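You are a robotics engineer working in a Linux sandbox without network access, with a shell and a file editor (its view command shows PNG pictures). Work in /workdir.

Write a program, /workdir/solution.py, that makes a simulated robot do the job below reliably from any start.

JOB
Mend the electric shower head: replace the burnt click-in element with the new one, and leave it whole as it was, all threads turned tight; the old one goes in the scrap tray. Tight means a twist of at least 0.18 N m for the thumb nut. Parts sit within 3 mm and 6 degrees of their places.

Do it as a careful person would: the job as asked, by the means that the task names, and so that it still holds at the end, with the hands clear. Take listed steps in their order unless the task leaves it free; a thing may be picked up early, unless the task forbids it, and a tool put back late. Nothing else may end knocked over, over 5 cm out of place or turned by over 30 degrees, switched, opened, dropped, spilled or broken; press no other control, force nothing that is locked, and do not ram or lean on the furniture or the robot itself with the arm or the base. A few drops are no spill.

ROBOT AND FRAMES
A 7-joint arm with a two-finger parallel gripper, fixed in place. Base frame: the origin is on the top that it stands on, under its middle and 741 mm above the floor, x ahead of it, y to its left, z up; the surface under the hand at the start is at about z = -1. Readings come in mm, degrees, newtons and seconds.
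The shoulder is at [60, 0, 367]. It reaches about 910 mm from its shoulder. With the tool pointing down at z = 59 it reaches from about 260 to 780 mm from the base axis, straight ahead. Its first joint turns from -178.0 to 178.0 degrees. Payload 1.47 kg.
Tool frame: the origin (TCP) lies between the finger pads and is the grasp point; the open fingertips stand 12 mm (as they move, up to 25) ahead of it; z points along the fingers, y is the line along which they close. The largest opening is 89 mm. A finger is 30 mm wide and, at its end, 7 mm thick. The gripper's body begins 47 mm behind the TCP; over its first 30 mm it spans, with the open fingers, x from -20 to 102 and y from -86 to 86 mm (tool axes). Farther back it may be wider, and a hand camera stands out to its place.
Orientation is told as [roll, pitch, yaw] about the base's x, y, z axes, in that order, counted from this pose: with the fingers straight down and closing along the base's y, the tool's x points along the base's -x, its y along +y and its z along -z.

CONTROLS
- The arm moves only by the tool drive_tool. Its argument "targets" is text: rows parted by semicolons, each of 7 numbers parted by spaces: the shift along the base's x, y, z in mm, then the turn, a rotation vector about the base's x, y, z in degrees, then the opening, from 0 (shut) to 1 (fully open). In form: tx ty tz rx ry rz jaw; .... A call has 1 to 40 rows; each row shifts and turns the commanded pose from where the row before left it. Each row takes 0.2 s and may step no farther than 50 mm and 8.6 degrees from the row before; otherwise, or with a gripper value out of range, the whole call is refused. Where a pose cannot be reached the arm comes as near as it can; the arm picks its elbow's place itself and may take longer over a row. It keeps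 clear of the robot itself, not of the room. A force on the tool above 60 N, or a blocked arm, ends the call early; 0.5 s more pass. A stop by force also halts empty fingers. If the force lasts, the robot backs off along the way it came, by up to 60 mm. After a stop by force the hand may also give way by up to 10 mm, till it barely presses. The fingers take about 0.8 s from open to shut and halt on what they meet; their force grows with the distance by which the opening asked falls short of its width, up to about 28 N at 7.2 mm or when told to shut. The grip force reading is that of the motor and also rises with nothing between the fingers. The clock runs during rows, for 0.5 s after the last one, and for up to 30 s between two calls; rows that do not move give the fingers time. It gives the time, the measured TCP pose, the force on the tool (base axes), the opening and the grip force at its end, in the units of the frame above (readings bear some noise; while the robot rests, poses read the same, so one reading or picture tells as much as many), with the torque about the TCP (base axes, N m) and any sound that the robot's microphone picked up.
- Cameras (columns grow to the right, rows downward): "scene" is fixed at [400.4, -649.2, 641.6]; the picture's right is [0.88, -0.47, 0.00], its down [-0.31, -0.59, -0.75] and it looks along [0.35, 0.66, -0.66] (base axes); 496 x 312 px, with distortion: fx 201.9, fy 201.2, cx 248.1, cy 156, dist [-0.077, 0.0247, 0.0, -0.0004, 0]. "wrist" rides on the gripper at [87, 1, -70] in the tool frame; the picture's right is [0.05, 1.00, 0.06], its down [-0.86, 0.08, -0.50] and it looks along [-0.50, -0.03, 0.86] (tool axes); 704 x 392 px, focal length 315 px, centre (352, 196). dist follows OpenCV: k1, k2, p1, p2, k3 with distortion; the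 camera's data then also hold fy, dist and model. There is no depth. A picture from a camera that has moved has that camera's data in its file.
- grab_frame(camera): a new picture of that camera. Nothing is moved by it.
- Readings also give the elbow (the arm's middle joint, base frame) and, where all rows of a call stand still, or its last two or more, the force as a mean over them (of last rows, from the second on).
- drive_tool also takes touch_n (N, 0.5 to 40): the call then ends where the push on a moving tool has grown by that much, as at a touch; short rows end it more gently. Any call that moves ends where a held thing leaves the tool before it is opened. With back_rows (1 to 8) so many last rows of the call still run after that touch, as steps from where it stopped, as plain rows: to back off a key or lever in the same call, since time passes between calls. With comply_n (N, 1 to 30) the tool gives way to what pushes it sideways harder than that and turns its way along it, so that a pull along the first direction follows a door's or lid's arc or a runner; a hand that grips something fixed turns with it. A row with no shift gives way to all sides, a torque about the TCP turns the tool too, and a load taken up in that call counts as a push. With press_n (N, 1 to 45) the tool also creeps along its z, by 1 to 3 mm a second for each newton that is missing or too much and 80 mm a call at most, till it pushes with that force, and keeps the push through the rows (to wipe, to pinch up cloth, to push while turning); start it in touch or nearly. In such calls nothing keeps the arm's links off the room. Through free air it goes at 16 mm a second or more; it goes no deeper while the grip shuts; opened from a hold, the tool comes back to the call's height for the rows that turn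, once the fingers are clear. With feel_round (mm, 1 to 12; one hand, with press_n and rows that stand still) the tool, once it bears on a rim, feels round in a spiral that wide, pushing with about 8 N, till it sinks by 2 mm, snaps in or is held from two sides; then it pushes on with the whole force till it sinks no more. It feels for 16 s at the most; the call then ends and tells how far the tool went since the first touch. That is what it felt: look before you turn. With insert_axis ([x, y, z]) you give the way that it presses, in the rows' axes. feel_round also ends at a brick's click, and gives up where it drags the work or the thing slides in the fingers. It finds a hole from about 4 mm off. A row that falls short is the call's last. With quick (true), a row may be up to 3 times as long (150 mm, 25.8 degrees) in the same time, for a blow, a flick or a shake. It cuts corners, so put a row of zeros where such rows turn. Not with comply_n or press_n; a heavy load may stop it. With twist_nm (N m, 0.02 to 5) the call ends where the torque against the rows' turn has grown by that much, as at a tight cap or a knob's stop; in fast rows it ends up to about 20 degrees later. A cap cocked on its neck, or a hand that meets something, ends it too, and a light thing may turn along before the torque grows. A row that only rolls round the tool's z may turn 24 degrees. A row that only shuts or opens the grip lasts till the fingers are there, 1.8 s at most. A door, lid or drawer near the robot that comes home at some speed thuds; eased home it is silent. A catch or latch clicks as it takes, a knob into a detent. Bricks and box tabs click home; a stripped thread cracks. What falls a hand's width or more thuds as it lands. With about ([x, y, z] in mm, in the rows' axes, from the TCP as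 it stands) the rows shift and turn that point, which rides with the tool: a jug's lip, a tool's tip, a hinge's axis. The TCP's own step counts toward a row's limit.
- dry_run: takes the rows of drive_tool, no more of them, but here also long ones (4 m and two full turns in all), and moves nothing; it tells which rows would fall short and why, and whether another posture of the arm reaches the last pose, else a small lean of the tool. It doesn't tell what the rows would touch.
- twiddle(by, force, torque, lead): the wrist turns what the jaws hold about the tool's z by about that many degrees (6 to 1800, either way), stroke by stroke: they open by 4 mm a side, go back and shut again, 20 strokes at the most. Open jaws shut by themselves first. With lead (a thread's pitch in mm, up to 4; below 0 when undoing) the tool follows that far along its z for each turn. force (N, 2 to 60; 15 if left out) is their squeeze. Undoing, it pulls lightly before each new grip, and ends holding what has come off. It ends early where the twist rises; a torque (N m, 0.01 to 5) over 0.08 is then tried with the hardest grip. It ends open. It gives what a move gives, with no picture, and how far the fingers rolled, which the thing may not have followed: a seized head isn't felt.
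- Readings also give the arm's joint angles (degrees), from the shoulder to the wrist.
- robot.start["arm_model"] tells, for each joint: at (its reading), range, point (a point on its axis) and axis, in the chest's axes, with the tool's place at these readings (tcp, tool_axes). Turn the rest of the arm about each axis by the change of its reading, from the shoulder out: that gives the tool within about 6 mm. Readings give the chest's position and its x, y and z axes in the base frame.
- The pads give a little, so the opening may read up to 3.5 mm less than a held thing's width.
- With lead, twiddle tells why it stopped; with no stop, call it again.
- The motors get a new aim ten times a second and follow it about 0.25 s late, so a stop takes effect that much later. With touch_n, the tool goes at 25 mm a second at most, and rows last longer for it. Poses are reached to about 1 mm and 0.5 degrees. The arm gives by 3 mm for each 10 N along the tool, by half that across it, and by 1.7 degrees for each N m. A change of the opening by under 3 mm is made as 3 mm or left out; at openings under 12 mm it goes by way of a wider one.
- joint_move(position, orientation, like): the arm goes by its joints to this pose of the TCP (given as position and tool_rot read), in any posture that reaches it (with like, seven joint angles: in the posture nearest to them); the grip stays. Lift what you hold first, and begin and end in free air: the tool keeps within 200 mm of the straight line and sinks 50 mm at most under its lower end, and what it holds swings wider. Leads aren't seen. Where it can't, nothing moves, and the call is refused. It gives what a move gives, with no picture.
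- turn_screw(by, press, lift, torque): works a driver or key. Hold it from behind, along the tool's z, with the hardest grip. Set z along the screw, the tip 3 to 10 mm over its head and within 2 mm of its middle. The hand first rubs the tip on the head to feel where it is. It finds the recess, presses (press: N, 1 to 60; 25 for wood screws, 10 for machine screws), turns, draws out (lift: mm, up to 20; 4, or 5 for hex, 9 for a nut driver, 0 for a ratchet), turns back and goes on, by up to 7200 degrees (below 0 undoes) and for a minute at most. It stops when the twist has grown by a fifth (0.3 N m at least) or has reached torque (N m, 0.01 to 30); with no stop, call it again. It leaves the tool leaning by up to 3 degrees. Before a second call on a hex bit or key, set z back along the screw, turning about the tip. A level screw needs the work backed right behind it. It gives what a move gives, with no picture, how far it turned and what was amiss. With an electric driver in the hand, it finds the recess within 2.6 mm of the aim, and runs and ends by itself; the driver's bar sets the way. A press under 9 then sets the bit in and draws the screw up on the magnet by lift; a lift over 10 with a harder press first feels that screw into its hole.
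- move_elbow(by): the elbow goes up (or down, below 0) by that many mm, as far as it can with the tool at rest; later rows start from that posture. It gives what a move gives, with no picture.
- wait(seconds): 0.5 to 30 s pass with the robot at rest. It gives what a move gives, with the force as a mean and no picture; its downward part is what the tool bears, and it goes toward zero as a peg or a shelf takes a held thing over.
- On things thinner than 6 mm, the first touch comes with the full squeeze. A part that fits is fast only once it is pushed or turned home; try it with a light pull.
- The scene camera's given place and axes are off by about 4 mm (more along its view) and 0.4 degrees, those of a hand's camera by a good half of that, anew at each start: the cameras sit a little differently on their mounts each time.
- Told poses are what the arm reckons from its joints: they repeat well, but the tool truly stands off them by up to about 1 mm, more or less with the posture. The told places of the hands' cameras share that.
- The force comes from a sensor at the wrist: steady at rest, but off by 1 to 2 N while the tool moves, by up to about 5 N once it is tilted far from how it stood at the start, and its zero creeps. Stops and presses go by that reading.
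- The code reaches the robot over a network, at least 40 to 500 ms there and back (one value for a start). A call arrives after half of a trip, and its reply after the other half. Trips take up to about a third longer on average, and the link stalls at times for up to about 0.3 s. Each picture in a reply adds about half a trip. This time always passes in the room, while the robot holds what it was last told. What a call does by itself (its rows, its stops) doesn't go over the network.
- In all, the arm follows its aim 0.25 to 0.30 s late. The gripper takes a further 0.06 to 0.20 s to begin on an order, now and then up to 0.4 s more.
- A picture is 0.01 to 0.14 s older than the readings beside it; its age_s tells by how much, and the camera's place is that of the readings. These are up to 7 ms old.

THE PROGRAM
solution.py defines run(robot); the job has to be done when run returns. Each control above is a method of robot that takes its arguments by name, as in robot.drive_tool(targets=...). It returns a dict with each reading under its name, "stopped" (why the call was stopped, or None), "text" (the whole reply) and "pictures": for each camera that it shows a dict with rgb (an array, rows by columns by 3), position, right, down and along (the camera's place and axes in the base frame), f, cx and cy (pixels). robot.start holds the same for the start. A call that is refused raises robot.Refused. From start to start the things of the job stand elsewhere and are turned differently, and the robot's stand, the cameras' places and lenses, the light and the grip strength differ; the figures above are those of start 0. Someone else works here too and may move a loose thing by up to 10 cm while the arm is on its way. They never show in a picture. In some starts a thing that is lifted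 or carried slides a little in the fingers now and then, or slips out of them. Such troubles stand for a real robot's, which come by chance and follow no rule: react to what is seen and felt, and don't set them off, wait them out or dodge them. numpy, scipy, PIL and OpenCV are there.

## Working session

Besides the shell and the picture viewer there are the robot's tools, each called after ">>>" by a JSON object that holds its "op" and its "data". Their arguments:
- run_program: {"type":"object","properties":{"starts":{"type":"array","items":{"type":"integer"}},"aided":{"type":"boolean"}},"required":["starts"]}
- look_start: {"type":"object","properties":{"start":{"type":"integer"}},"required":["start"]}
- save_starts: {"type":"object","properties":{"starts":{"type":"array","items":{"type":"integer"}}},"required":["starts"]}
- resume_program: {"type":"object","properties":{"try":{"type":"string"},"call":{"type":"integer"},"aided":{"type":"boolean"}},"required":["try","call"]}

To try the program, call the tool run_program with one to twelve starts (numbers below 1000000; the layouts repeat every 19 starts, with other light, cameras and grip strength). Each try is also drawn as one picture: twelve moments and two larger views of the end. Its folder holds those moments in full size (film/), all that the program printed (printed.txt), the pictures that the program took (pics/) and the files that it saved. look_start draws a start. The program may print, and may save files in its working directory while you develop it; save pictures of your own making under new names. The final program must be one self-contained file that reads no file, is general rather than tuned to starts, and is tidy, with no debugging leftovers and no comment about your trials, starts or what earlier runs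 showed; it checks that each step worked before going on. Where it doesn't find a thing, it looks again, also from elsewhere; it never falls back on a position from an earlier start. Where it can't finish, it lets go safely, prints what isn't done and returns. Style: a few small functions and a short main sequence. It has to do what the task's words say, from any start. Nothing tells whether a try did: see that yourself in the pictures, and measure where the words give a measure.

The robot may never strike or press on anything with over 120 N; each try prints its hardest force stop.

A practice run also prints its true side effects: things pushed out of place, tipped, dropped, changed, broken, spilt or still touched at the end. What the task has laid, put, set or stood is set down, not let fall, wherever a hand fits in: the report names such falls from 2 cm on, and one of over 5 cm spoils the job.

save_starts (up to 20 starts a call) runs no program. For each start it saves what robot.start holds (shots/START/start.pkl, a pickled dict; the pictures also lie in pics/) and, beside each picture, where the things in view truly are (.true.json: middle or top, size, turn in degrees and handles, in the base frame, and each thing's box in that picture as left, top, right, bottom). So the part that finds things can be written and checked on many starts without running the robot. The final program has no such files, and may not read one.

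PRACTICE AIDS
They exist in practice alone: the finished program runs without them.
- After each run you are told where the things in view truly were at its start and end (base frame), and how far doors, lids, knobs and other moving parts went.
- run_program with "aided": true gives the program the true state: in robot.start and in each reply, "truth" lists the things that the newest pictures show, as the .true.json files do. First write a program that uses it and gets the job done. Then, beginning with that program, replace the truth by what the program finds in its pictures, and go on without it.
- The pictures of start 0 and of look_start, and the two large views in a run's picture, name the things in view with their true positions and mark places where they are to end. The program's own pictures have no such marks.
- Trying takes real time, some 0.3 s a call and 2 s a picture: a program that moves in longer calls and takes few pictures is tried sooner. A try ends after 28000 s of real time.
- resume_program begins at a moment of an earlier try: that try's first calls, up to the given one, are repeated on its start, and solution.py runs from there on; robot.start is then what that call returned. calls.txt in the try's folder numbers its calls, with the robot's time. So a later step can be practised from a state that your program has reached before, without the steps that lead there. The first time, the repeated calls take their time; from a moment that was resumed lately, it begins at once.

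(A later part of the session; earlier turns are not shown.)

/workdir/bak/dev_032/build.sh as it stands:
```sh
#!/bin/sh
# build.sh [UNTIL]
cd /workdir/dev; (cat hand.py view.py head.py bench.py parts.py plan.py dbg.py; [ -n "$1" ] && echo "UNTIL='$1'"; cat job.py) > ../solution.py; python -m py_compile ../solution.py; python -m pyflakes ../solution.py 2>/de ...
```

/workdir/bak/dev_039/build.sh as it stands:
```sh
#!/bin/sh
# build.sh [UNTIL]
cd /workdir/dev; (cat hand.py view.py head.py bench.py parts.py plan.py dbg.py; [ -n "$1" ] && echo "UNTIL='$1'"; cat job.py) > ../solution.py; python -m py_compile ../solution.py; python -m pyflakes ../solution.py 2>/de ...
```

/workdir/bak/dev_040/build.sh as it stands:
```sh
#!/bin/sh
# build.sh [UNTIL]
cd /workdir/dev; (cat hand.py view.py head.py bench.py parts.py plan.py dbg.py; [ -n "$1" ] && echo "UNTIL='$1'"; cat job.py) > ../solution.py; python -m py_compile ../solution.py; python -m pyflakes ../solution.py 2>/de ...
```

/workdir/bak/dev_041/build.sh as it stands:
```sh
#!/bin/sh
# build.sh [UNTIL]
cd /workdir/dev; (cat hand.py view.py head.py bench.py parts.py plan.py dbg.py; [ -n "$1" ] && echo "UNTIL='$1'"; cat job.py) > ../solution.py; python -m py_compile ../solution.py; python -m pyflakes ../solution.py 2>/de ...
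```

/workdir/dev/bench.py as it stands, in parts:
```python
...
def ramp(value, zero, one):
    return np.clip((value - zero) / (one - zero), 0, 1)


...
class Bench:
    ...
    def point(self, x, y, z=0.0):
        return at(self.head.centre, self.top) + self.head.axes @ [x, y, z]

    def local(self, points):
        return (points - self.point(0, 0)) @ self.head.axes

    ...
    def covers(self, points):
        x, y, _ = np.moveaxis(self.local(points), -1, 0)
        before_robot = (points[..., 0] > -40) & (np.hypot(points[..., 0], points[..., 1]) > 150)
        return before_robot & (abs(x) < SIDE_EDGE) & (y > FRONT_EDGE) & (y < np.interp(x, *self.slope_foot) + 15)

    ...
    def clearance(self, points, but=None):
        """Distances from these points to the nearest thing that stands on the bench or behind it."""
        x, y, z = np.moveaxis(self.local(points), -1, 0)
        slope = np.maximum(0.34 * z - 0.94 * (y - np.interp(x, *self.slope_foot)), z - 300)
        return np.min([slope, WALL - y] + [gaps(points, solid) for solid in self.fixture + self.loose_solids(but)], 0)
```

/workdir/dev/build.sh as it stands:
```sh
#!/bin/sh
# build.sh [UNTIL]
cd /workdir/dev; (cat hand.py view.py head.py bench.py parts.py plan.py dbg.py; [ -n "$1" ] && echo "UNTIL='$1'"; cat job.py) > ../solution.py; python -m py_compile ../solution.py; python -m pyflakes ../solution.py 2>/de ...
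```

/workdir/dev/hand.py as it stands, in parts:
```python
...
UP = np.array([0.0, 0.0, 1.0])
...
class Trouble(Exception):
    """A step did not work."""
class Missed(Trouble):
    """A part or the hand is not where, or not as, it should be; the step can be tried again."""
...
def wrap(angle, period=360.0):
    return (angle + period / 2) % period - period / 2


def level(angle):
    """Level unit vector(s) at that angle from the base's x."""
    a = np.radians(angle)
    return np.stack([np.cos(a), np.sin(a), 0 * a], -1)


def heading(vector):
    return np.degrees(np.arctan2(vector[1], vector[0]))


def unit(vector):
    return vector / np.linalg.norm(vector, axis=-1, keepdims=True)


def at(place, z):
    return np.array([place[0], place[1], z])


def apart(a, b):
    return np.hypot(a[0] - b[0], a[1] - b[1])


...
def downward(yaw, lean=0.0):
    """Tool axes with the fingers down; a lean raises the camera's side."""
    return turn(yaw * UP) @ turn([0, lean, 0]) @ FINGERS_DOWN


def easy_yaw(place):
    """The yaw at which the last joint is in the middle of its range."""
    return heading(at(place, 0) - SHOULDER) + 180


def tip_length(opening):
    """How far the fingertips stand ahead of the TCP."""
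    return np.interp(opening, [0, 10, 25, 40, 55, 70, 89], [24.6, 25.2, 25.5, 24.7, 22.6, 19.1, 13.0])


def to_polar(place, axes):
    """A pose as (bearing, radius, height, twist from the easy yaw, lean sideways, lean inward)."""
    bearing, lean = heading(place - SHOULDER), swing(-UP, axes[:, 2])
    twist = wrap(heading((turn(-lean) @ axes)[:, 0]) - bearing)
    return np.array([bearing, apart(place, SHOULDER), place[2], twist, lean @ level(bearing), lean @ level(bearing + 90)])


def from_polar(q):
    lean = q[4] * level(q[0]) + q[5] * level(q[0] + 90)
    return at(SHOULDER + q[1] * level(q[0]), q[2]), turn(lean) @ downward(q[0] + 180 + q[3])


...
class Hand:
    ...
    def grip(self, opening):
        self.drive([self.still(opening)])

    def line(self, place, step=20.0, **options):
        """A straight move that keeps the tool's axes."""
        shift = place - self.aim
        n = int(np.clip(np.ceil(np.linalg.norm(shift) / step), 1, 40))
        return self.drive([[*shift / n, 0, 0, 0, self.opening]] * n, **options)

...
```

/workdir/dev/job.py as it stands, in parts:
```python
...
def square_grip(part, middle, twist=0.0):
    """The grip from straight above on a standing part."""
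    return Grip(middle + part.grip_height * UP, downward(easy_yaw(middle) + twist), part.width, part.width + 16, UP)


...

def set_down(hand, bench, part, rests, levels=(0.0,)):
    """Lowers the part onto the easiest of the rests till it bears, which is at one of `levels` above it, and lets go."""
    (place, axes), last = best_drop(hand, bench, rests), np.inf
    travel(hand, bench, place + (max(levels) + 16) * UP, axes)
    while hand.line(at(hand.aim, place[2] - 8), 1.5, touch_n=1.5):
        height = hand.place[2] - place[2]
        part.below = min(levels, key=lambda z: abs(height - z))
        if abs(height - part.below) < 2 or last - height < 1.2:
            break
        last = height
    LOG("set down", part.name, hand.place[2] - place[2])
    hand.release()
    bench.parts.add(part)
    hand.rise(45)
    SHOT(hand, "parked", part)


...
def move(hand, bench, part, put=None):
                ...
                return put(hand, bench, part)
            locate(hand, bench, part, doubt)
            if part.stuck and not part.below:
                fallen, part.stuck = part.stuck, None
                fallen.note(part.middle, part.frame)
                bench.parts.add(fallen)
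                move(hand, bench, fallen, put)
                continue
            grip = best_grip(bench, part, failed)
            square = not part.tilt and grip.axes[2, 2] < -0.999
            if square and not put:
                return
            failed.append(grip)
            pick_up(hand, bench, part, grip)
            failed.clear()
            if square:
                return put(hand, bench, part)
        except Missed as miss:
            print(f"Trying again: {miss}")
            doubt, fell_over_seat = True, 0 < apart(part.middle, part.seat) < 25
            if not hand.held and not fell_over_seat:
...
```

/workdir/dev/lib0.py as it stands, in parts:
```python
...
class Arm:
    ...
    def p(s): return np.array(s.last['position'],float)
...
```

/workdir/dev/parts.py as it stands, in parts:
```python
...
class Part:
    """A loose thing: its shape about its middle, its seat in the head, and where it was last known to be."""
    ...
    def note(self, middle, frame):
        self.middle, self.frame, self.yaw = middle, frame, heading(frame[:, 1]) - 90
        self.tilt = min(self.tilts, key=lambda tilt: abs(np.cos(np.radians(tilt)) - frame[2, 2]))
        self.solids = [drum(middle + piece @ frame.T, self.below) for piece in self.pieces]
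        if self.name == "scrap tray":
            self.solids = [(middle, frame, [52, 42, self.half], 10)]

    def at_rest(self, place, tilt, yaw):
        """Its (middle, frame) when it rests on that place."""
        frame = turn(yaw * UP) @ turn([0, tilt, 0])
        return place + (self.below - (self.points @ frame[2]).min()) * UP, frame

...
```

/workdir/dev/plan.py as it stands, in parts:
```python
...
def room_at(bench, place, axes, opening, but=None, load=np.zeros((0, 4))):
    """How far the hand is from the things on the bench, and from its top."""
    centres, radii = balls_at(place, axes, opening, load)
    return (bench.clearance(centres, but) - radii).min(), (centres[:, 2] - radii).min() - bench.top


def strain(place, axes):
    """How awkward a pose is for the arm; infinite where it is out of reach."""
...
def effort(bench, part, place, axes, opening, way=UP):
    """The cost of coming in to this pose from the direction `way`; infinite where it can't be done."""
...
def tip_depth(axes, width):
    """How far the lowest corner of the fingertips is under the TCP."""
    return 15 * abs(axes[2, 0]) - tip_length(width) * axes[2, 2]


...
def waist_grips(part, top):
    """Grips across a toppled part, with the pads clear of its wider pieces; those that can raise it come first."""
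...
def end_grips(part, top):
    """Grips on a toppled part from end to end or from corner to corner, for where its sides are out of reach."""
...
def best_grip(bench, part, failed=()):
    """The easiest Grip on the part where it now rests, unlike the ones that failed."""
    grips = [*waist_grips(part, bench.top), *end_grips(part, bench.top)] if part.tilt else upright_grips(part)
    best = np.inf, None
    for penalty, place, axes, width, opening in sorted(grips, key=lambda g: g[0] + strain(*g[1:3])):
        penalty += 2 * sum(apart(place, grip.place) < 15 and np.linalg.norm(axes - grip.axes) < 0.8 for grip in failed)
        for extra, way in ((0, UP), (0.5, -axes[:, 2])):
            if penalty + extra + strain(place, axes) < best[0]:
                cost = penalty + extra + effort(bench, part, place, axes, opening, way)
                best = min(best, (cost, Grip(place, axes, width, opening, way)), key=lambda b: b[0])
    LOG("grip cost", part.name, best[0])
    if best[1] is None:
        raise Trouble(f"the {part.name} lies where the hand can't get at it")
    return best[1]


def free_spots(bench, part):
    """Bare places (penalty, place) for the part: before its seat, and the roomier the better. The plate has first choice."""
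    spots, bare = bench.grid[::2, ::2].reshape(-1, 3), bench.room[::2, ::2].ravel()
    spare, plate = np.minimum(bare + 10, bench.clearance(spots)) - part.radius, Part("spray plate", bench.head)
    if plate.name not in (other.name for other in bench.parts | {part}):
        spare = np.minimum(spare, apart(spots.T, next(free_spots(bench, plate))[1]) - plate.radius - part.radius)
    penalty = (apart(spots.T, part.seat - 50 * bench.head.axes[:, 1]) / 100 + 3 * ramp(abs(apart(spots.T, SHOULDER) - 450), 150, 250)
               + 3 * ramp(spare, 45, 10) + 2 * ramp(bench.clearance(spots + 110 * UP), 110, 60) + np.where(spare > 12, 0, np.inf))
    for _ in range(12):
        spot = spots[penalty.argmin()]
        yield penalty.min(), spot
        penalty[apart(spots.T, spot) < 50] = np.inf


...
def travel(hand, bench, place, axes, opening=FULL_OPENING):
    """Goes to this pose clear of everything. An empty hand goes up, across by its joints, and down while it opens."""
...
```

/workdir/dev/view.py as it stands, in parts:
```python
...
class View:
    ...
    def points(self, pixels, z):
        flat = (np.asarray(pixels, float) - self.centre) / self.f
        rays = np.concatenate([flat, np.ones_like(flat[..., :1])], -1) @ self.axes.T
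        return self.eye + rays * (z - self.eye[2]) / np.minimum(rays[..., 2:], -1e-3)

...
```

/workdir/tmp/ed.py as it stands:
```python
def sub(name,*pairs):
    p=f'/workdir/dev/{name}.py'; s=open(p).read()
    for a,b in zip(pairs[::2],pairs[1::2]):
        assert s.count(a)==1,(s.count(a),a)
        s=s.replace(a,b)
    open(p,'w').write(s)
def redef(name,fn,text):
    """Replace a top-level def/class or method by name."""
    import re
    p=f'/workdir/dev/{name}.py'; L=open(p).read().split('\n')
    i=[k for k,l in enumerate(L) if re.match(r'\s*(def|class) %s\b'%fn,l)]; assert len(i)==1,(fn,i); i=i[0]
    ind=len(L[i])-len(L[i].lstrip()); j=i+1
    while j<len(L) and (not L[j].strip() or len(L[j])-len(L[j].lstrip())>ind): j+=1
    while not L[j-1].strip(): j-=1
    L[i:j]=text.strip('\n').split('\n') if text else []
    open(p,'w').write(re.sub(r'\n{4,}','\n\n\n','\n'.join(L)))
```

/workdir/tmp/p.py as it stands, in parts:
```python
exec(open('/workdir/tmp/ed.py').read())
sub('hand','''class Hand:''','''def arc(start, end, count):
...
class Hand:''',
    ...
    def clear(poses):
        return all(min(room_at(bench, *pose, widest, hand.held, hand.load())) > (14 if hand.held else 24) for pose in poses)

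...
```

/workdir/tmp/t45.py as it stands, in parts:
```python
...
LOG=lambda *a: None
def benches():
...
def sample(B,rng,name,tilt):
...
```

```bash
cd /workdir; python - <<'EOF'
exec(open('/workdir/tmp/ed.py').read())
sub('plan','def free_spots(bench, part):','''def shoves(bench, part):
    """Level pushes (penalty, start, end) through the part's place, along free ways; the more room they lead to, the better."""
    size = apart((part.points @ part.frame.T).T, (0, 0)).max()
    for way, length in product(level(bench.head.yaw + np.arange(0, 360, 15)), (10, 35, 70)):
        track = part.middle + np.outer(np.arange(0, length + size + 10, 5), way)
        room = bench.clearance(track, part)
        if room.min() > min(room[0] - 0.5, size) and bench.covers(track[-1] + 60 * way):
            penalty = length / 60 + 8 * ramp(bench.clearance(track[-1] + 90 * UP, part), 70, 0) + 4 * ramp(room[-1] - size, 25, 0)
            for aside in (0, -5, 5, -10, 10):
                through = at(part.middle, bench.top) + aside * np.cross(UP, way)
                yield penalty + (aside / 8) ** 2, through - (size + 26) * way, through + length * way


def best_shove(bench, part):
    """The tool's (start, end, axes) for the easiest of those pushes with shut fingertips."""
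    bearing, leans = heading(part.middle - SHOULDER), range(-48, 49, 16)
    hands = [from_polar([bearing, 0, 0, *turns])[1] for turns in product(range(-120, 121, 30), leans, leans)]
    tips = [(at(-tip_length(0) * axes[:, 2], tip_depth(axes, 0) + 7 * abs(axes[2, 1]) + 2.5), axes) for axes in hands]
    tips = [(strain(part.middle + offset, axes), offset, axes) for offset, axes in tips]
    for (penalty, start, end), (cost, offset, axes) in sorted(product(shoves(bench, part), tips), key=lambda p: p[0][0] + p[1][0]):
        places = np.linspace(start, end, 7) + offset
        if cost < np.inf and all(room_at(bench, places[i], axes, 0, part)[0] > 2 for i in (3, 1, 6, 2, 4, 5)):
            if effort(bench, None, places[0], axes, 0, -axes[:, 2]) + strain(places[-1], axes) < np.inf:
                LOG("shove cost", penalty, cost)
                return places[0], places[-1], axes
    raise Trouble(f"the {part.name} lies where the hand can't get at it")


def free_spots(bench, part):''',
'''    if best[1] is None:
        raise Trouble(f"the {part.name} lies where the hand can't get at it")
    return best[1]''','''    return best[1]''','''"""The easiest Grip on the part where it now rests, unlike the ones that failed."""''','''"""The easiest Grip on the part where it now rests, unlike the ones that failed; None if there is no room for any."""''')
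EOF
cat > tmp/t46.py <<'EOF'
exec(open('/workdir/tmp/t45.py').read().split("if __name__")[0])
BB=benches(); rng=np.random.default_rng(int(sys.argv[1]))
if len(sys.argv)>2: end_grips=lambda *a: []
for name,tilt in (('new element',94.5),('thumb nut',57),('thumb nut',0),('spacer',0)):
    bad=[];t0=time.time();ns=[]
    for k,B in BB.items():
        P,x,y,g=sample(B,rng,name,tilt)
        try:
            for n in range(4):
                if best_grip(B,P): ns.append(n); break
                s,e,ax=best_shove(B,P); w=unit(e-s)
                P.note(P.middle+w*(np.linalg.norm(e-s)-26+8),P.frame)
            else: raise Trouble()
        except Trouble: bad.append((k,n,round(x),round(y),round(g),round(wrap(P.yaw-B.head.yaw))))
    print(name,tilt,len(bad),'of',len(BB),np.bincount(ns),'%.1fs'%((time.time()-t0)/19),bad[:8],flush=True)
EOF
export OMP_NUM_THREADS=1 OPENBLAS_NUM_THREADS=1; (timeout 560 python tmp/t46.py 0 > tmp/o1.txt 2>&1 &  timeout 560 python tmp/t46.py 0 noend > tmp/o2.txt 2>&1; wait); cat tmp/o1.txt tmp/o2.txt
```

```text
new element 94.5 1 of 19 [12  6] 3.2s [(108, 0, 107, 89, 11, -66)]
thumb nut 57 0 of 19 [15  4] 2.7s []
thumb nut 0 0 of 19 [ 5 12  2] 5.5s []
spacer 0 1 of 19 [ 3 15] 4.3s [(111, 0, -97, 120, 1, -165)]
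new element 94.5 2 of 19 [8 9] 3.3s [(103, 3, -100, 47, 0, 37), (108, 0, 107, 89, 11, -66)]
thumb nut 57 0 of 19 [ 8 10  1] 2.0s []
thumb nut 0 0 of 19 [ 5 12  2] 5.5s []
spacer 0 1 of 19 [ 3 15] 4.4s [(111, 0, -97, 120, 1, -165)]
```

```bash
cd /workdir; grep -n "def shoves\|def best_shove\|def end_grips" dev/plan.py; cat > tmp/t47.py <<'EOF'
exec(open('/workdir/tmp/t45.py').read().split("if __name__")[0])
BB=benches(); end_grips=lambda *a: []
for k,name,tilt,x,y,yaw in ((103,'new element',94.5,-100,47,37),(108,'new element',94.5,107,89,-66),(109,'new element',94.5,-39,-97,135)):
    B=BB[k]; P=Part(name,B.head); P.note(*P.at_rest(B.point(x,y),tilt,yaw+B.head.yaw)); B.parts={P}
    print(k,'foot',np.interp(x,*B.slope_foot))
    try:
        for n in range(4):
            if best_grip(B,P): print('ok'); break
            s,e,ax=best_shove(B,P); w=unit(e-s)
            P.note(P.middle+w*(np.linalg.norm(e-s)-26+8),P.frame); print(B.local(s),B.local(e),to_polar(s,ax)[3:],B.local(P.middle))
    except Trouble: print('none')
EOF
python tmp/t47.py
```

```text
100:def end_grips(part, top):
131:def shoves(bench, part):
144:def best_shove(bench, part):
103 foot 195.0
[-103.79  107.23   32.13] [-136.22  -13.77   32.13] [ 82.54 -33.81 -11.71] [-127.76  -56.62   14.42]
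[ -94.26 -116.13   32.1 ] [-126.9  -59.6   32.1] [-44.91  30.9    8.33] [-151.4   -15.68   14.42]
[-145.04   48.05   30.55] [-161.94  -15.     30.55] [ 21.03 -31.61   4.99] [-163.64  -61.34   14.42]
[-175.48 -105.59   31.48] [-158.58  -42.54   31.48] [ 70.02 -18.54  12.97] [-151.4   -15.68   14.42]
108 foot 165.0
none
109 foot 165.0
[  13.28 -115.87   26.91] [-111.3  -115.87   26.91] [  4.08  49.02 -12.54] [-145.59  -97.     14.09]
ok
```

```bash
cd /workdir; python - <<'EOF'
exec(open('/workdir/tmp/ed.py').read())
redef('plan','shoves','''
def shoves(bench, part):
    """Level pushes (penalty, start, end) through the part's place, along free ways; the more room they lead to, the better."""
    size = apart((part.points @ part.frame.T).T, (0, 0)).max()
    for way, length in product(level(bench.head.yaw + np.arange(0, 360, 15)), (10, 35, 70, 110)):
        track = part.middle + np.outer(np.arange(0, length + size + 10, 5), way)
        room, goal = bench.clearance(track, part), at(track[-1], bench.top + 30)
        if room.min() > min(room[0] - 0.5, size) and bench.covers(goal + 60 * way):
            penalty = length / 60 + sum(min(effort(bench, part, goal, downward(easy_yaw(goal) + twist), 60), 4) for twist in (-60, 0, 60))
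            for aside in (0, -5, 5, -10, 10):
                through = at(part.middle, bench.top) + aside * np.cross(UP, way)
                yield penalty + (aside / 8) ** 2, through - (size + 26) * way, through + length * way
''')
redef('plan','end_grips','')
sub('plan','[*waist_grips(part, bench.top), *end_grips(part, bench.top)] if','waist_grips(part, bench.top) if')
sub('job','def set_down(','''def shove(hand, bench, part):
    """Pushes a hemmed-in part into the open."""
    start, end, axes = best_shove(bench, part)
    travel(hand, bench, start - 45 * axes[:, 2], axes, 0)
    hand.grip(0)
    if not hand.line(start, 5, touch_n=4):
        hand.line(end, 4, touch_n=5)
        hand.line(start)
    hand.line(start - 45 * axes[:, 2])
    part.note(at(end, part.middle[2]), part.frame)


def set_down(''',
'''            grip = best_grip(bench, part, failed)
''','''            grip = best_grip(bench, part, failed)
            if grip is None:
                shove(hand, bench, part)
                raise Missed(f"there was no room to grip the {part.name}")
''','part.width, part.width + 16, UP)','part.width, 1.2 * part.width + 12, UP)')
EOF
python tmp/t47.py; export OMP_NUM_THREADS=1 OPENBLAS_NUM_THREADS=1; (timeout 500 python tmp/t46.py 1 > tmp/o1.txt 2>&1 &  timeout 500 python tmp/t46.py 2 > tmp/o2.txt 2>&1; wait); cat tmp/o1.txt tmp/o2.txt; sh dev/build.sh "out thumb nut"
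```

```text
103 foot 195.0
[-102.02  110.13   30.38] [-118.91   47.08   30.38] [-37.55 -49.69  -9.55] [-112.24    1.34   14.42]
[-101.64  -42.3    32.13] [-184.28  100.83   32.13] [ 98.57 -29.26 -20.59] [-185.87  128.88   14.42]
ok
108 foot 165.0
none
109 foot 165.0
[-92.52 -87.92  27.07] [  50.02 -170.22   27.07] [-33.65  30.92 -18.  ] [  87.95 -170.29   14.09]
ok
new element 94.5 3 of 19 [6 9 1] 12.0s [(109, 3, -95, -23, 4, 77), (112, 1, 100, 45, 11, 88), (108, 0, 85, 123, 0, -77)]
thumb nut 57 0 of 19 [ 6 10  1  2] 8.3s []
thumb nut 0 0 of 19 [ 6 13] 2.9s []
spacer 0 0 of 19 [ 5 14] 2.2s []
new element 94.5 0 of 19 [10  9] 3.8s []
thumb nut 57 2 of 19 [ 6 10  1] 8.9s [(115, 0, 93, 82, 5, 63), (117, 3, -94, 17, 3, -56)]
thumb nut 0 1 of 19 [ 2 16] 6.8s [(103, 0, 94, 113, 5, -22)]
1418 ../solution.py
```

>>> {"op": "run_program", "data": {"starts": [109,116], "aided": true}}

```text
start 109: the program ran to its end; ended at 246 s after 98 calls; force stops 0; side effects: none; picture: runs/044_start109/film.png
truly, at the start (base frame, mm): spray plate middle [458.0, 122.0, 120.0], turned -4.0 degrees; new element middle [413.0, 49.0, 13.0], turned 132.0 degrees; thumb nut middle [453.0, 46.0, 117.0], turned -112.0 degrees; thumb nut middle [546.0, 186.0, 116.0], turned 105.0 degrees; thumb nut middle [378.0, 197.0, 115.0], turned -4.0 degrees; scrap tray top [300.0, 189.0, 3.0], turned 104.0 degrees; leaflet middle [427.0, 413.0, 139.0], turned 2.0 degrees
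truly, at the end (base frame, mm): spray plate middle [458.0, 122.0, 120.0], turned -4.0 degrees; new element middle [537.0, -52.0, 27.0], turned -15.0 degrees; thumb nut middle [453.0, 46.0, 117.0], turned -112.0 degrees; thumb nut middle [378.0, 197.0, 115.0], turned -4.0 degrees; scrap tray top [300.0, 189.0, 3.0], turned 104.0 degrees; scrap tray middle [300.0, 189.0, 14.0], turned 104.0 degrees

start 116: the program ran to its end; ended at 325 s after 136 calls; force stops 0; side effects: none; picture: runs/044_start116/film.png
truly, at the start (base frame, mm): spray plate middle [426.0, 252.0, 115.0], turned 9.0 degrees; new element middle [607.0, 308.0, 6.0], turned 29.0 degrees; thumb nut middle [438.0, 175.0, 112.0], turned -84.0 degrees; thumb nut middle [499.0, 336.0, 111.0], turned -31.0 degrees; thumb nut middle [329.0, 308.0, 110.0], turned 9.0 degrees; scrap tray top [266.0, 329.0, -4.0], turned -2.0 degrees
truly, at the end (base frame, mm): spray plate middle [426.0, 252.0, 115.0], turned 9.0 degrees; new element middle [542.0, 99.0, 20.0], turned 87.0 degrees; thumb nut middle [438.0, 175.0, 112.0], turned -84.0 degrees; thumb nut middle [329.0, 308.0, 110.0], turned 9.0 degrees; scrap tray top [266.0, 329.0, -4.0], turned -2.0 degrees; scrap tray middle [266.0, 329.0, 7.0], turned -2.0 degrees
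```

```bash
cd /workdir; for k in 109 116; do sed -n '/STEP stand/,$p' runs/044_start$k/log.txt | grep -v "^  m\|^  File\|^    " | cut -c1-150; grep -A9 "shove cost" runs/044_start$k/log.txt | cut -c1-150; done
```

```text
STEP stand 100.3
SEEN 17 new element 0.85 [412.38  49.64  13.17] tilt 94 way 131 from last 0.0 err [-0.62  0.64  0.17] yaw 132.0 tilt 94
grip cost new element inf
shove cost 4.8 0.49
Trying again: there was no room to grip the new element
rough 0.86 [487.43  27.5   13.17]
fits {0: 0.499, 94: 0.836, 32: 0.554}
SEEN 20 new element 0.84 [487.43  28.    13.17] tilt 94 way -174 from last 57.7 err [-0.57  1.    0.17] yaw -175.0 tilt 94
grip cost new element 10.21
SEEN 21 new element 0.93 [487.43  27.    13.17] tilt 94 way -174 from last 1.0 err [-0.57 -0.    0.17] yaw -175.0 tilt 94
drop cost new element 19.34
set down new element 0.11
SHOT 22 parked new element true-thought [ 0.86 -0.38 -0.28] yaw 169.0 tilt 94
rough 0.84 [ 564.64 -103.62   13.17]
fits {0: 0.356, 94: 0.839, 32: 0.451}
SEEN 24 new element 0.84 [ 565.14 -103.62   13.17] tilt 94 way 167 from last 1.0 err [0.14 0.38 0.17] yaw 169.0 tilt 94
grip cost new element 1.87
SEEN 25 new element 0.88 [ 564.14 -102.62   13.17] tilt 94 way 167 from last 1.4 err [-0.86  1.38  0.17] yaw 169.0 tilt 94
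drop cost new element 2.27
set down new element 0.1
SHOT 26 parked new element true-thought [ 0.25 -0.04  0.57] yaw -15.0 tilt 0
rough 0.98 [524.25 -49.46  24.09]
fits {0: 0.934, 94: 0.549, 32: 0.76}
SEEN 28 new element 0.93 [536.5  -51.96  26.39] tilt 0 way 0 from last 0.2 err [-0.5   0.04 -0.61] yaw -15.0 tilt 0
grip cost new element 0.37
STEP out thumb nut 244.8
Traceback (most recent call last):
KeyError: 'until'
shove cost 4.8 0.49
  m t 117.0 n 1  p 387.0 -1.5 72.5 d -0.1 0.4 -0.2 tw 58 ln 26 F 0.6 0.9 -0.5 Tz 0.0 w 88.9 j -11 13 6 154 89 22 -150  
  m t 119.8 n 0 JUMP=0.4/2 p 351.5 37.0 72.8 d 0.2 -0.1 0.1 tw -29 ln 36 F 1.1 0.6 -0.8 Tz 0.07 w 88.9 j -4 13 -4 158 87 36 -71  
  m t 121.6 n 1  p 351.4 36.6 62.5 d 0.2 -0.5 -0.2 tw -29 ln 36 F 1.4 0.6 -0.7 Tz 0.1 w 0.0 j -4 16 -4 157 90 36 -74  
  m t 122.9 n 1  p 351.4 36.6 62.5 d 0.2 -0.4 -0.1 tw -29 ln 36 F 1.3 0.7 -0.8 Tz 0.09 w 0.0 j -4 16 -4 157 90 36 -74  
  m t 126.0 n 10 touch=4 p 360.0 62.5 26.4 d 0.4 0.5 0.3 tw -34 ln 36 F 1.0 0.5 -0.6 Tz 0.07 w 0.0 j -2 26 -1 152 102 36 -82  
  m t 135.2 n 40 touch=5 p 495.5 -30.0 26.6 d -1.2 -1.0 0.5 tw -18 ln 36 F 1.2 0.5 -0.8 Tz 0.08 w 0.0 j -7 37 -9 127 75 43 -61  
  m t 138.1 n 9  p 358.2 61.3 26.7 d -1.4 -0.7 0.6 tw -33 ln 36 F 1.1 0.3 -0.9 Tz 0.09 w 0.0 j -1 25 -2 152 102 36 -82  
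  m t 139.7 n 3  p 350.6 36.0 63.2 d -0.6 -1.1 0.5 tw -29 ln 36 F 1.1 0.6 -0.8 Tz 0.07 w 0.0 j -3 15 -6 157 90 37 -74  
Trying again: there was no room to grip the new element
STEP stand 130.2
SEEN 23 new element 0.88 [606.62 306.98   5.91] tilt 94 way 30 from last 0.5 err [-0.38 -1.02 -0.09] yaw 29.0 tilt 94
grip cost new element inf
shove cost 2.93 0.15
Trying again: there was no room to grip the new element
rough 0.89 [610.89 300.72   5.91]
fits {0: 0.461, 94: 0.848, 32: 0.582}
SEEN 26 new element 0.85 [610.89 300.97   5.91] tilt 94 way 37 from last 69.6 err [-1.11 -1.03 -0.09] yaw 36.0 tilt 94
grip cost new element inf
shove cost 2.67 0.15
Trying again: there was no room to grip the new element
rough 0.87 [658.81 256.84   5.91]
fits {0: 0.476, 94: 0.866, 32: 0.535}
SEEN 28 new element 0.87 [658.81 256.34   5.91] tilt 94 way 46 from last 24.4 err [-1.19 -0.66 -0.09] yaw -48.0 tilt 94
grip cost new element 4.9
SEEN 29 new element 0.87 [658.81 256.34   5.91] tilt 94 way 46 from last 0.0 err [-1.19 -0.66 -0.09] yaw -48.0 tilt 94
drop cost new element 21.67
Trying again: the part slipped out of the fingers
rough 0.86 [694.02 249.02   5.91]
fits {0: 0.415, 94: 0.87, 32: 0.58}
SEEN 32 new element 0.87 [695.27 247.77   5.91] tilt 94 way 56 from last 37.4 err [-0.73 -1.23 -1.09] yaw 148.0 tilt 95
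grip cost new element 5.0
SEEN 33 new element 0.88 [695.27 248.77   5.91] tilt 94 way 56 from last 1.0 err [-0.73 -0.23 -1.09] yaw 148.0 tilt 95
drop cost new element 22.02
set down new element 0.7
SHOT 34 parked new element true-thought [ 0.65 -0.84  0.39] yaw -35.0 tilt 95
rough 0.82 [545.6    8.09   5.91]
fits {0: 0.346, 94: 0.831, 32: 0.497}
SEEN 36 new element 0.83 [546.35   7.34   5.91] tilt 94 way -128 from last 1.5 err [-0.65 -0.66 -1.09] yaw -35.0 tilt 95
grip cost new element 4.14
SEEN 37 new element 0.90 [548.35  10.34   5.91] tilt 94 way -128 from last 3.6 err [ 1.35  2.34 -1.09] yaw -35.0 tilt 95
drop cost new element 3.3
set down new element 1.68
SHOT 38 parked new element true-thought [ 0.56  0.02 -1.08] yaw 87.0 tilt 0
rough 0.98 [540.94  98.48  19.39]
fits {0: 0.953, 94: 0.55, 32: 0.798}
SEEN 40 new element 0.95 [541.44  97.98  19.39] tilt 0 way 0 from last 1.0 err [-0.56 -1.02 -0.61] yaw 87.0 tilt 0
grip cost new element 0.38
STEP out thumb nut 323.9
Traceback (most recent call last):
KeyError: 'until'
shove cost 2.93 0.15
  m t 143.3 n 0 JUMP=0.5/1 p 577.4 329.8 64.2 d 0.1 0.0 -0.4 tw -33 ln 16 F 0.1 0.3 0.1 Tz 0.01 w 88.8 j 21 50 9 90 14 42 18  
  m t 145.0 n 1  p 577.8 329.5 65.4 d 0.6 -0.3 0.7 tw -33 ln 16 F 0.2 0.1 0.2 Tz 0.01 w 0.0 j 21 50 9 90 14 41 17  
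  m t 146.1 n 1  p 577.6 329.5 65.1 d 0.3 -0.2 0.3 tw -33 ln 16 F 0.2 0.0 0.2 Tz 0.01 w 0.0 j 21 50 9 90 14 42 17  
  m t 149.1 n 10 touch=4 p 571.8 341.0 21.8 d 0.6 0.4 0.4 tw -34 ln 16 F -0.2 0.0 -0.1 Tz 0.0 w 0.0 j 22 56 9 88 14 38 17  
  m t 151.9 n 32 touch=5 p 589.7 317.1 21.1 d -0.4 -0.3 -0.3 tw -32 ln 16 F -0.4 0.1 -0.4 Tz -0.01 w 0.0 j 20 57 9 86 14 40 15 TOUCH 10 
  m t 153.3 n 2  p 571.0 341.8 21.4 d -0.2 1.2 -0.0 tw -34 ln 16 F -0.1 -0.1 0.2 Tz 0.0 w 0.0 j 22 56 9 88 14 38 17  
  m t 154.8 n 3  p 577.0 330.9 64.5 d -0.2 1.1 -0.2 tw -33 ln 16 F -0.4 0.1 -0.4 Tz -0.01 w 0.0 j 21 50 9 90 14 42 17  
Trying again: there was no room to grip the new element
  m t 157.2 n 0 JUMP=0.3/2 p 629.0 219.2 73.3 d 0.2 -0.0 -0.2 tw 1 ln 10 F -0.5 0.3 0.5 Tz -0.02 w 0.0 j 20 43 2 103 -2 24 0  
--
shove cost 2.67 0.15
  m t 178.2 n 0 JUMP=0.7/0 p 575.4 315.8 64.3 d 0.1 -0.4 -0.3 tw -33 ln 16 F -0.3 0.1 0.1 Tz -0.02 w 88.8 j 20 49 9 92 14 41 16  
  m t 180.1 n 1  p 575.4 316.0 64.5 d 0.1 -0.3 -0.2 tw -33 ln 16 F 0.1 0.3 0.1 Tz -0.01 w 0.0 j 20 49 9 92 14 41 16  
  m t 181.2 n 1  p 575.4 316.0 64.5 d 0.1 -0.3 -0.2 tw -33 ln 16 F 0.0 0.5 -0.1 Tz 0.0 w 0.0 j 20 49 9 92 14 41 16  
  m t 183.9 n 9 touch=4 p 568.9 327.5 21.8 d -0.5 0.3 0.4 tw -34 ln 16 F -0.1 0.4 0.0 Tz 0.0 w 0.0 j 21 54 9 91 14 37 16  
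  m t 189.5 n 23 touch=5 p 642.6 274.0 21.2 d 0.0 -0.6 -0.2 tw -27 ln 16 F -0.4 0.4 -0.5 Tz 0.0 w 0.0 j 16 62 8 74 12 47 12  
  m t 191.4 n 5  p 569.5 326.3 21.4 d 0.1 -0.9 -0.0 tw -34 ln 16 F 0.4 0.3 0.3 Tz 0.02 w 0.0 j 21 54 9 91 14 37 16  
  m t 193.0 n 3  p 575.4 315.7 65.0 d 0.1 -0.6 0.3 tw -33 ln 16 F 0.2 0.3 -0.3 Tz 0.01 w 0.0 j 20 48 9 93 14 41 16  
Trying again: there was no room to grip the new element
  m t 194.5 n 0 JUMP=1.1/1 p 621.6 248.1 73.5 d -0.4 -0.8 0.0 tw 1 ln 10 F -0.2 0.4 0.1 Tz -0.02 w 0.0 j 23 44 1 102 0 25 -1  
```

```bash
cd /workdir; python - <<'EOF'
exec(open('/workdir/tmp/ed.py').read())
redef('plan','shoves','''
def shoves(bench, part):
    """Level pushes (penalty, start, end) through the part's place, along free ways; the more room they lead to, the better."""
    outline = part.points[::3] @ part.frame.T
    size = apart(outline.T, (0, 0)).max()
    for way, length in product(level(bench.head.yaw + np.arange(0, 360, 15)), (10, 35, 70, 110)):
        track = part.middle + np.outer(np.arange(0, length + size + 10, 5), way)
        room, goal = bench.clearance(track[:, None] + 0.8 * outline, part).min(1), at(track[-1], bench.top + 30)
        if room.min() > min(room[0] - 0.5, 8) and bench.covers(goal + 60 * way):
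            penalty = length / 60 + sum(min(effort(bench, part, goal, downward(easy_yaw(goal) + a), 60), 4) for a in (-60, 0, 60))
            for aside in (0, -5, 5, -10, 10):
                through = at(part.middle, bench.top) + aside * np.cross(UP, way)
                yield penalty + (aside / 8) ** 2, through - (size + 26) * way, through + length * way
''')
sub('job','''            if grip is None:
                shove(hand, bench, part)
''','''            if grip is None or len(failed) > 2:
                failed.clear()
                shove(hand, bench, part)
''')
EOF
cat tmp/slips.sh; for r in 038 039 040 041; do bash tmp/slips.sh $r; done 2>&1 | cut -c1-170 | head -70
```

```text
for f in runs/$1_start*/log.txt; do awk -v f=${f:5:12} '/^STEP/{s=$2" "$3} /^  m t/{pp=p; p=$0} /slipped/{if(w)print ""; split(pp,a," p "); split(a[2],b," "); split(a[1],c," "); r=""; if(match(pp,/in row [0-9]+/)) r=substr(pp,RSTART+3,RLENGTH-3); printf "%s %s t%s %s n%s %s at %s %s %s",f,s,c[3],r,c[5],c[6],b[1],b[2],b[3]; w=1} w&&/^SEEN/&&$0~/err/{sub(/\[[^]]*\]/,""); sub(/err.*tilt/,"true"); print " ->",$0; w=0} END{if(w)print ""}' $f; done | cut -c1-190
038_start26/ out thumb t284.0 row 26 n26  at 406.4 318.3 50.9 -> SEEN 25 thumb nut 0.96  tilt 57 way 126 from last 19.3 true 57
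038_start32/ out thumb t198.6 row 15 n22  at 619.3 154.6 66.9 -> SEEN 27 thumb nut 0.98  tilt 90 way 83 from last 46.5 true 90
038_start8/l click 674.4 t692.1 row 19 n21  at 444.6 -60.9 138.2 -> SEEN 50 new element 0.92  tilt 0 way 0 from last 1.8 true 0
039_start22/ stand 74.5 t93.0 row 10 n13  at 62.7 -528.6 48.7 -> SEEN 21 new element 0.67  tilt 94 way -105 from last 93.6 true 95
039_start32/ stand 72.0 t131.0 row 6 n16  at 512.4 105.5 61.8 -> SEEN 25 new element 0.82  tilt 94 way 112 from last 6.5 true 95
039_start32/ back thumb t820.3  n11 twist=0.12,press=3 at 579.1 438.7 130.5 -> SEEN 69 thumb nut 0.75  tilt 90 way 125 from last 129.2 true 0
039_start33/ back thumb t1211.2  n11 twist=0.12,press=3 at 545.5 188.0 137.5 -> SEEN 86 thumb nut 0.98  tilt 180 way -161 from last 39.0 true 180
039_start35/ out spray t462.6 row 25 n26  at 409.4 -207.0 88.6 -> SEEN 28 spray plate 0.96  tilt 0 way 0 from last 4.2 true 0
039_start35/ back thumb t1148.1 row 1 n19  at 556.5 -295.7 74.9 -> SEEN 77 thumb nut 0.96  tilt 57 way -122 from last 3.1 true 0
039_start35/ back thumb t1201.9 row 5 n5  at 568.9 -251.5 75.0 -> SEEN 85 thumb nut 0.96  tilt 90 way -117 from last 86.4 true 90
040_start101 out spray t471.8  n16 touch=1.5 at 302.8 -251.6 62.8 -> SEEN 28 spray plate 0.99  tilt 0 way 0 from last 4.0 true 0
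040_start101 back chamber t788.5 row 6 n18  at 347.3 -76.1 187.7 -> SEEN 50 chamber 0.98  tilt 0 way 0 from last 23.6 true 0
040_start103 click 742.4 t804.4 row 7 n21  at 504.7 -155.3 173.1 -> SEEN 63 new element 0.92  tilt 0 way 0 from last 26.6 true 0
040_start107 stand 261.5 t666.9 row 5 n5  at 533.1 -24.3 63.0 -> SEEN 105 new element 0.65  tilt 94 way 152 from last 41.6 true 95
040_start107 out thumb t1360.8 row 13 n16  at 222.4 341.4 81.0 -> SEEN 177 thumb nut 0.42  tilt 57 way -156 from last 119.8 true 90
040_start33/ back thumb t1120.4 row 12 n21  at 431.9 -53.8 122.3 -> SEEN 72 thumb nut 1.00  tilt 0 way 0 from last 30.4 true 0
040_start37/ out chamber t926.5 row 5 n32  at 480.8 131.5 229.2 -> SEEN 108 scrap tray 0.74  tilt 0 way 0 from last 1.2 true 0
040_start37/ back chamber t1424.8 row 6 n31  at 602.7 -95.5 108.5 -> SEEN 184 chamber 1.00  tilt 90 way 93 from last 37.2 true 90
041_start117 stand 96.1 t121.3 row 11 n14  at 56.4 -528.0 47.9 -> SEEN 22 new element 0.83  tilt 94 way 104 from last 24.6 true 94
041_start117 click 606.1 t626.7 row 23 n23  at 220.2 -395.1 112.1 -> SEEN 46 new element 0.12  tilt 94 way 34 from last 151.8 true 110
041_start118 out thumb t292.0 row 15 n22  at 539.1 -24.7 98.9 -> SEEN 34 thumb nut 0.96  tilt 180 way 158 from last 176.5 true 90
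041_start120 out thumb t325.3 row 23 n23  at 589.9 -337.3 45.9 -> SEEN 26 thumb nut 0.98  tilt 0 way 0 from last 5.8 true 0
```

```bash
cd /workdir; sh dev/build.sh; grep -c "len(failed) > 2" solution.py
```

```text
1419 ../solution.py
1
```

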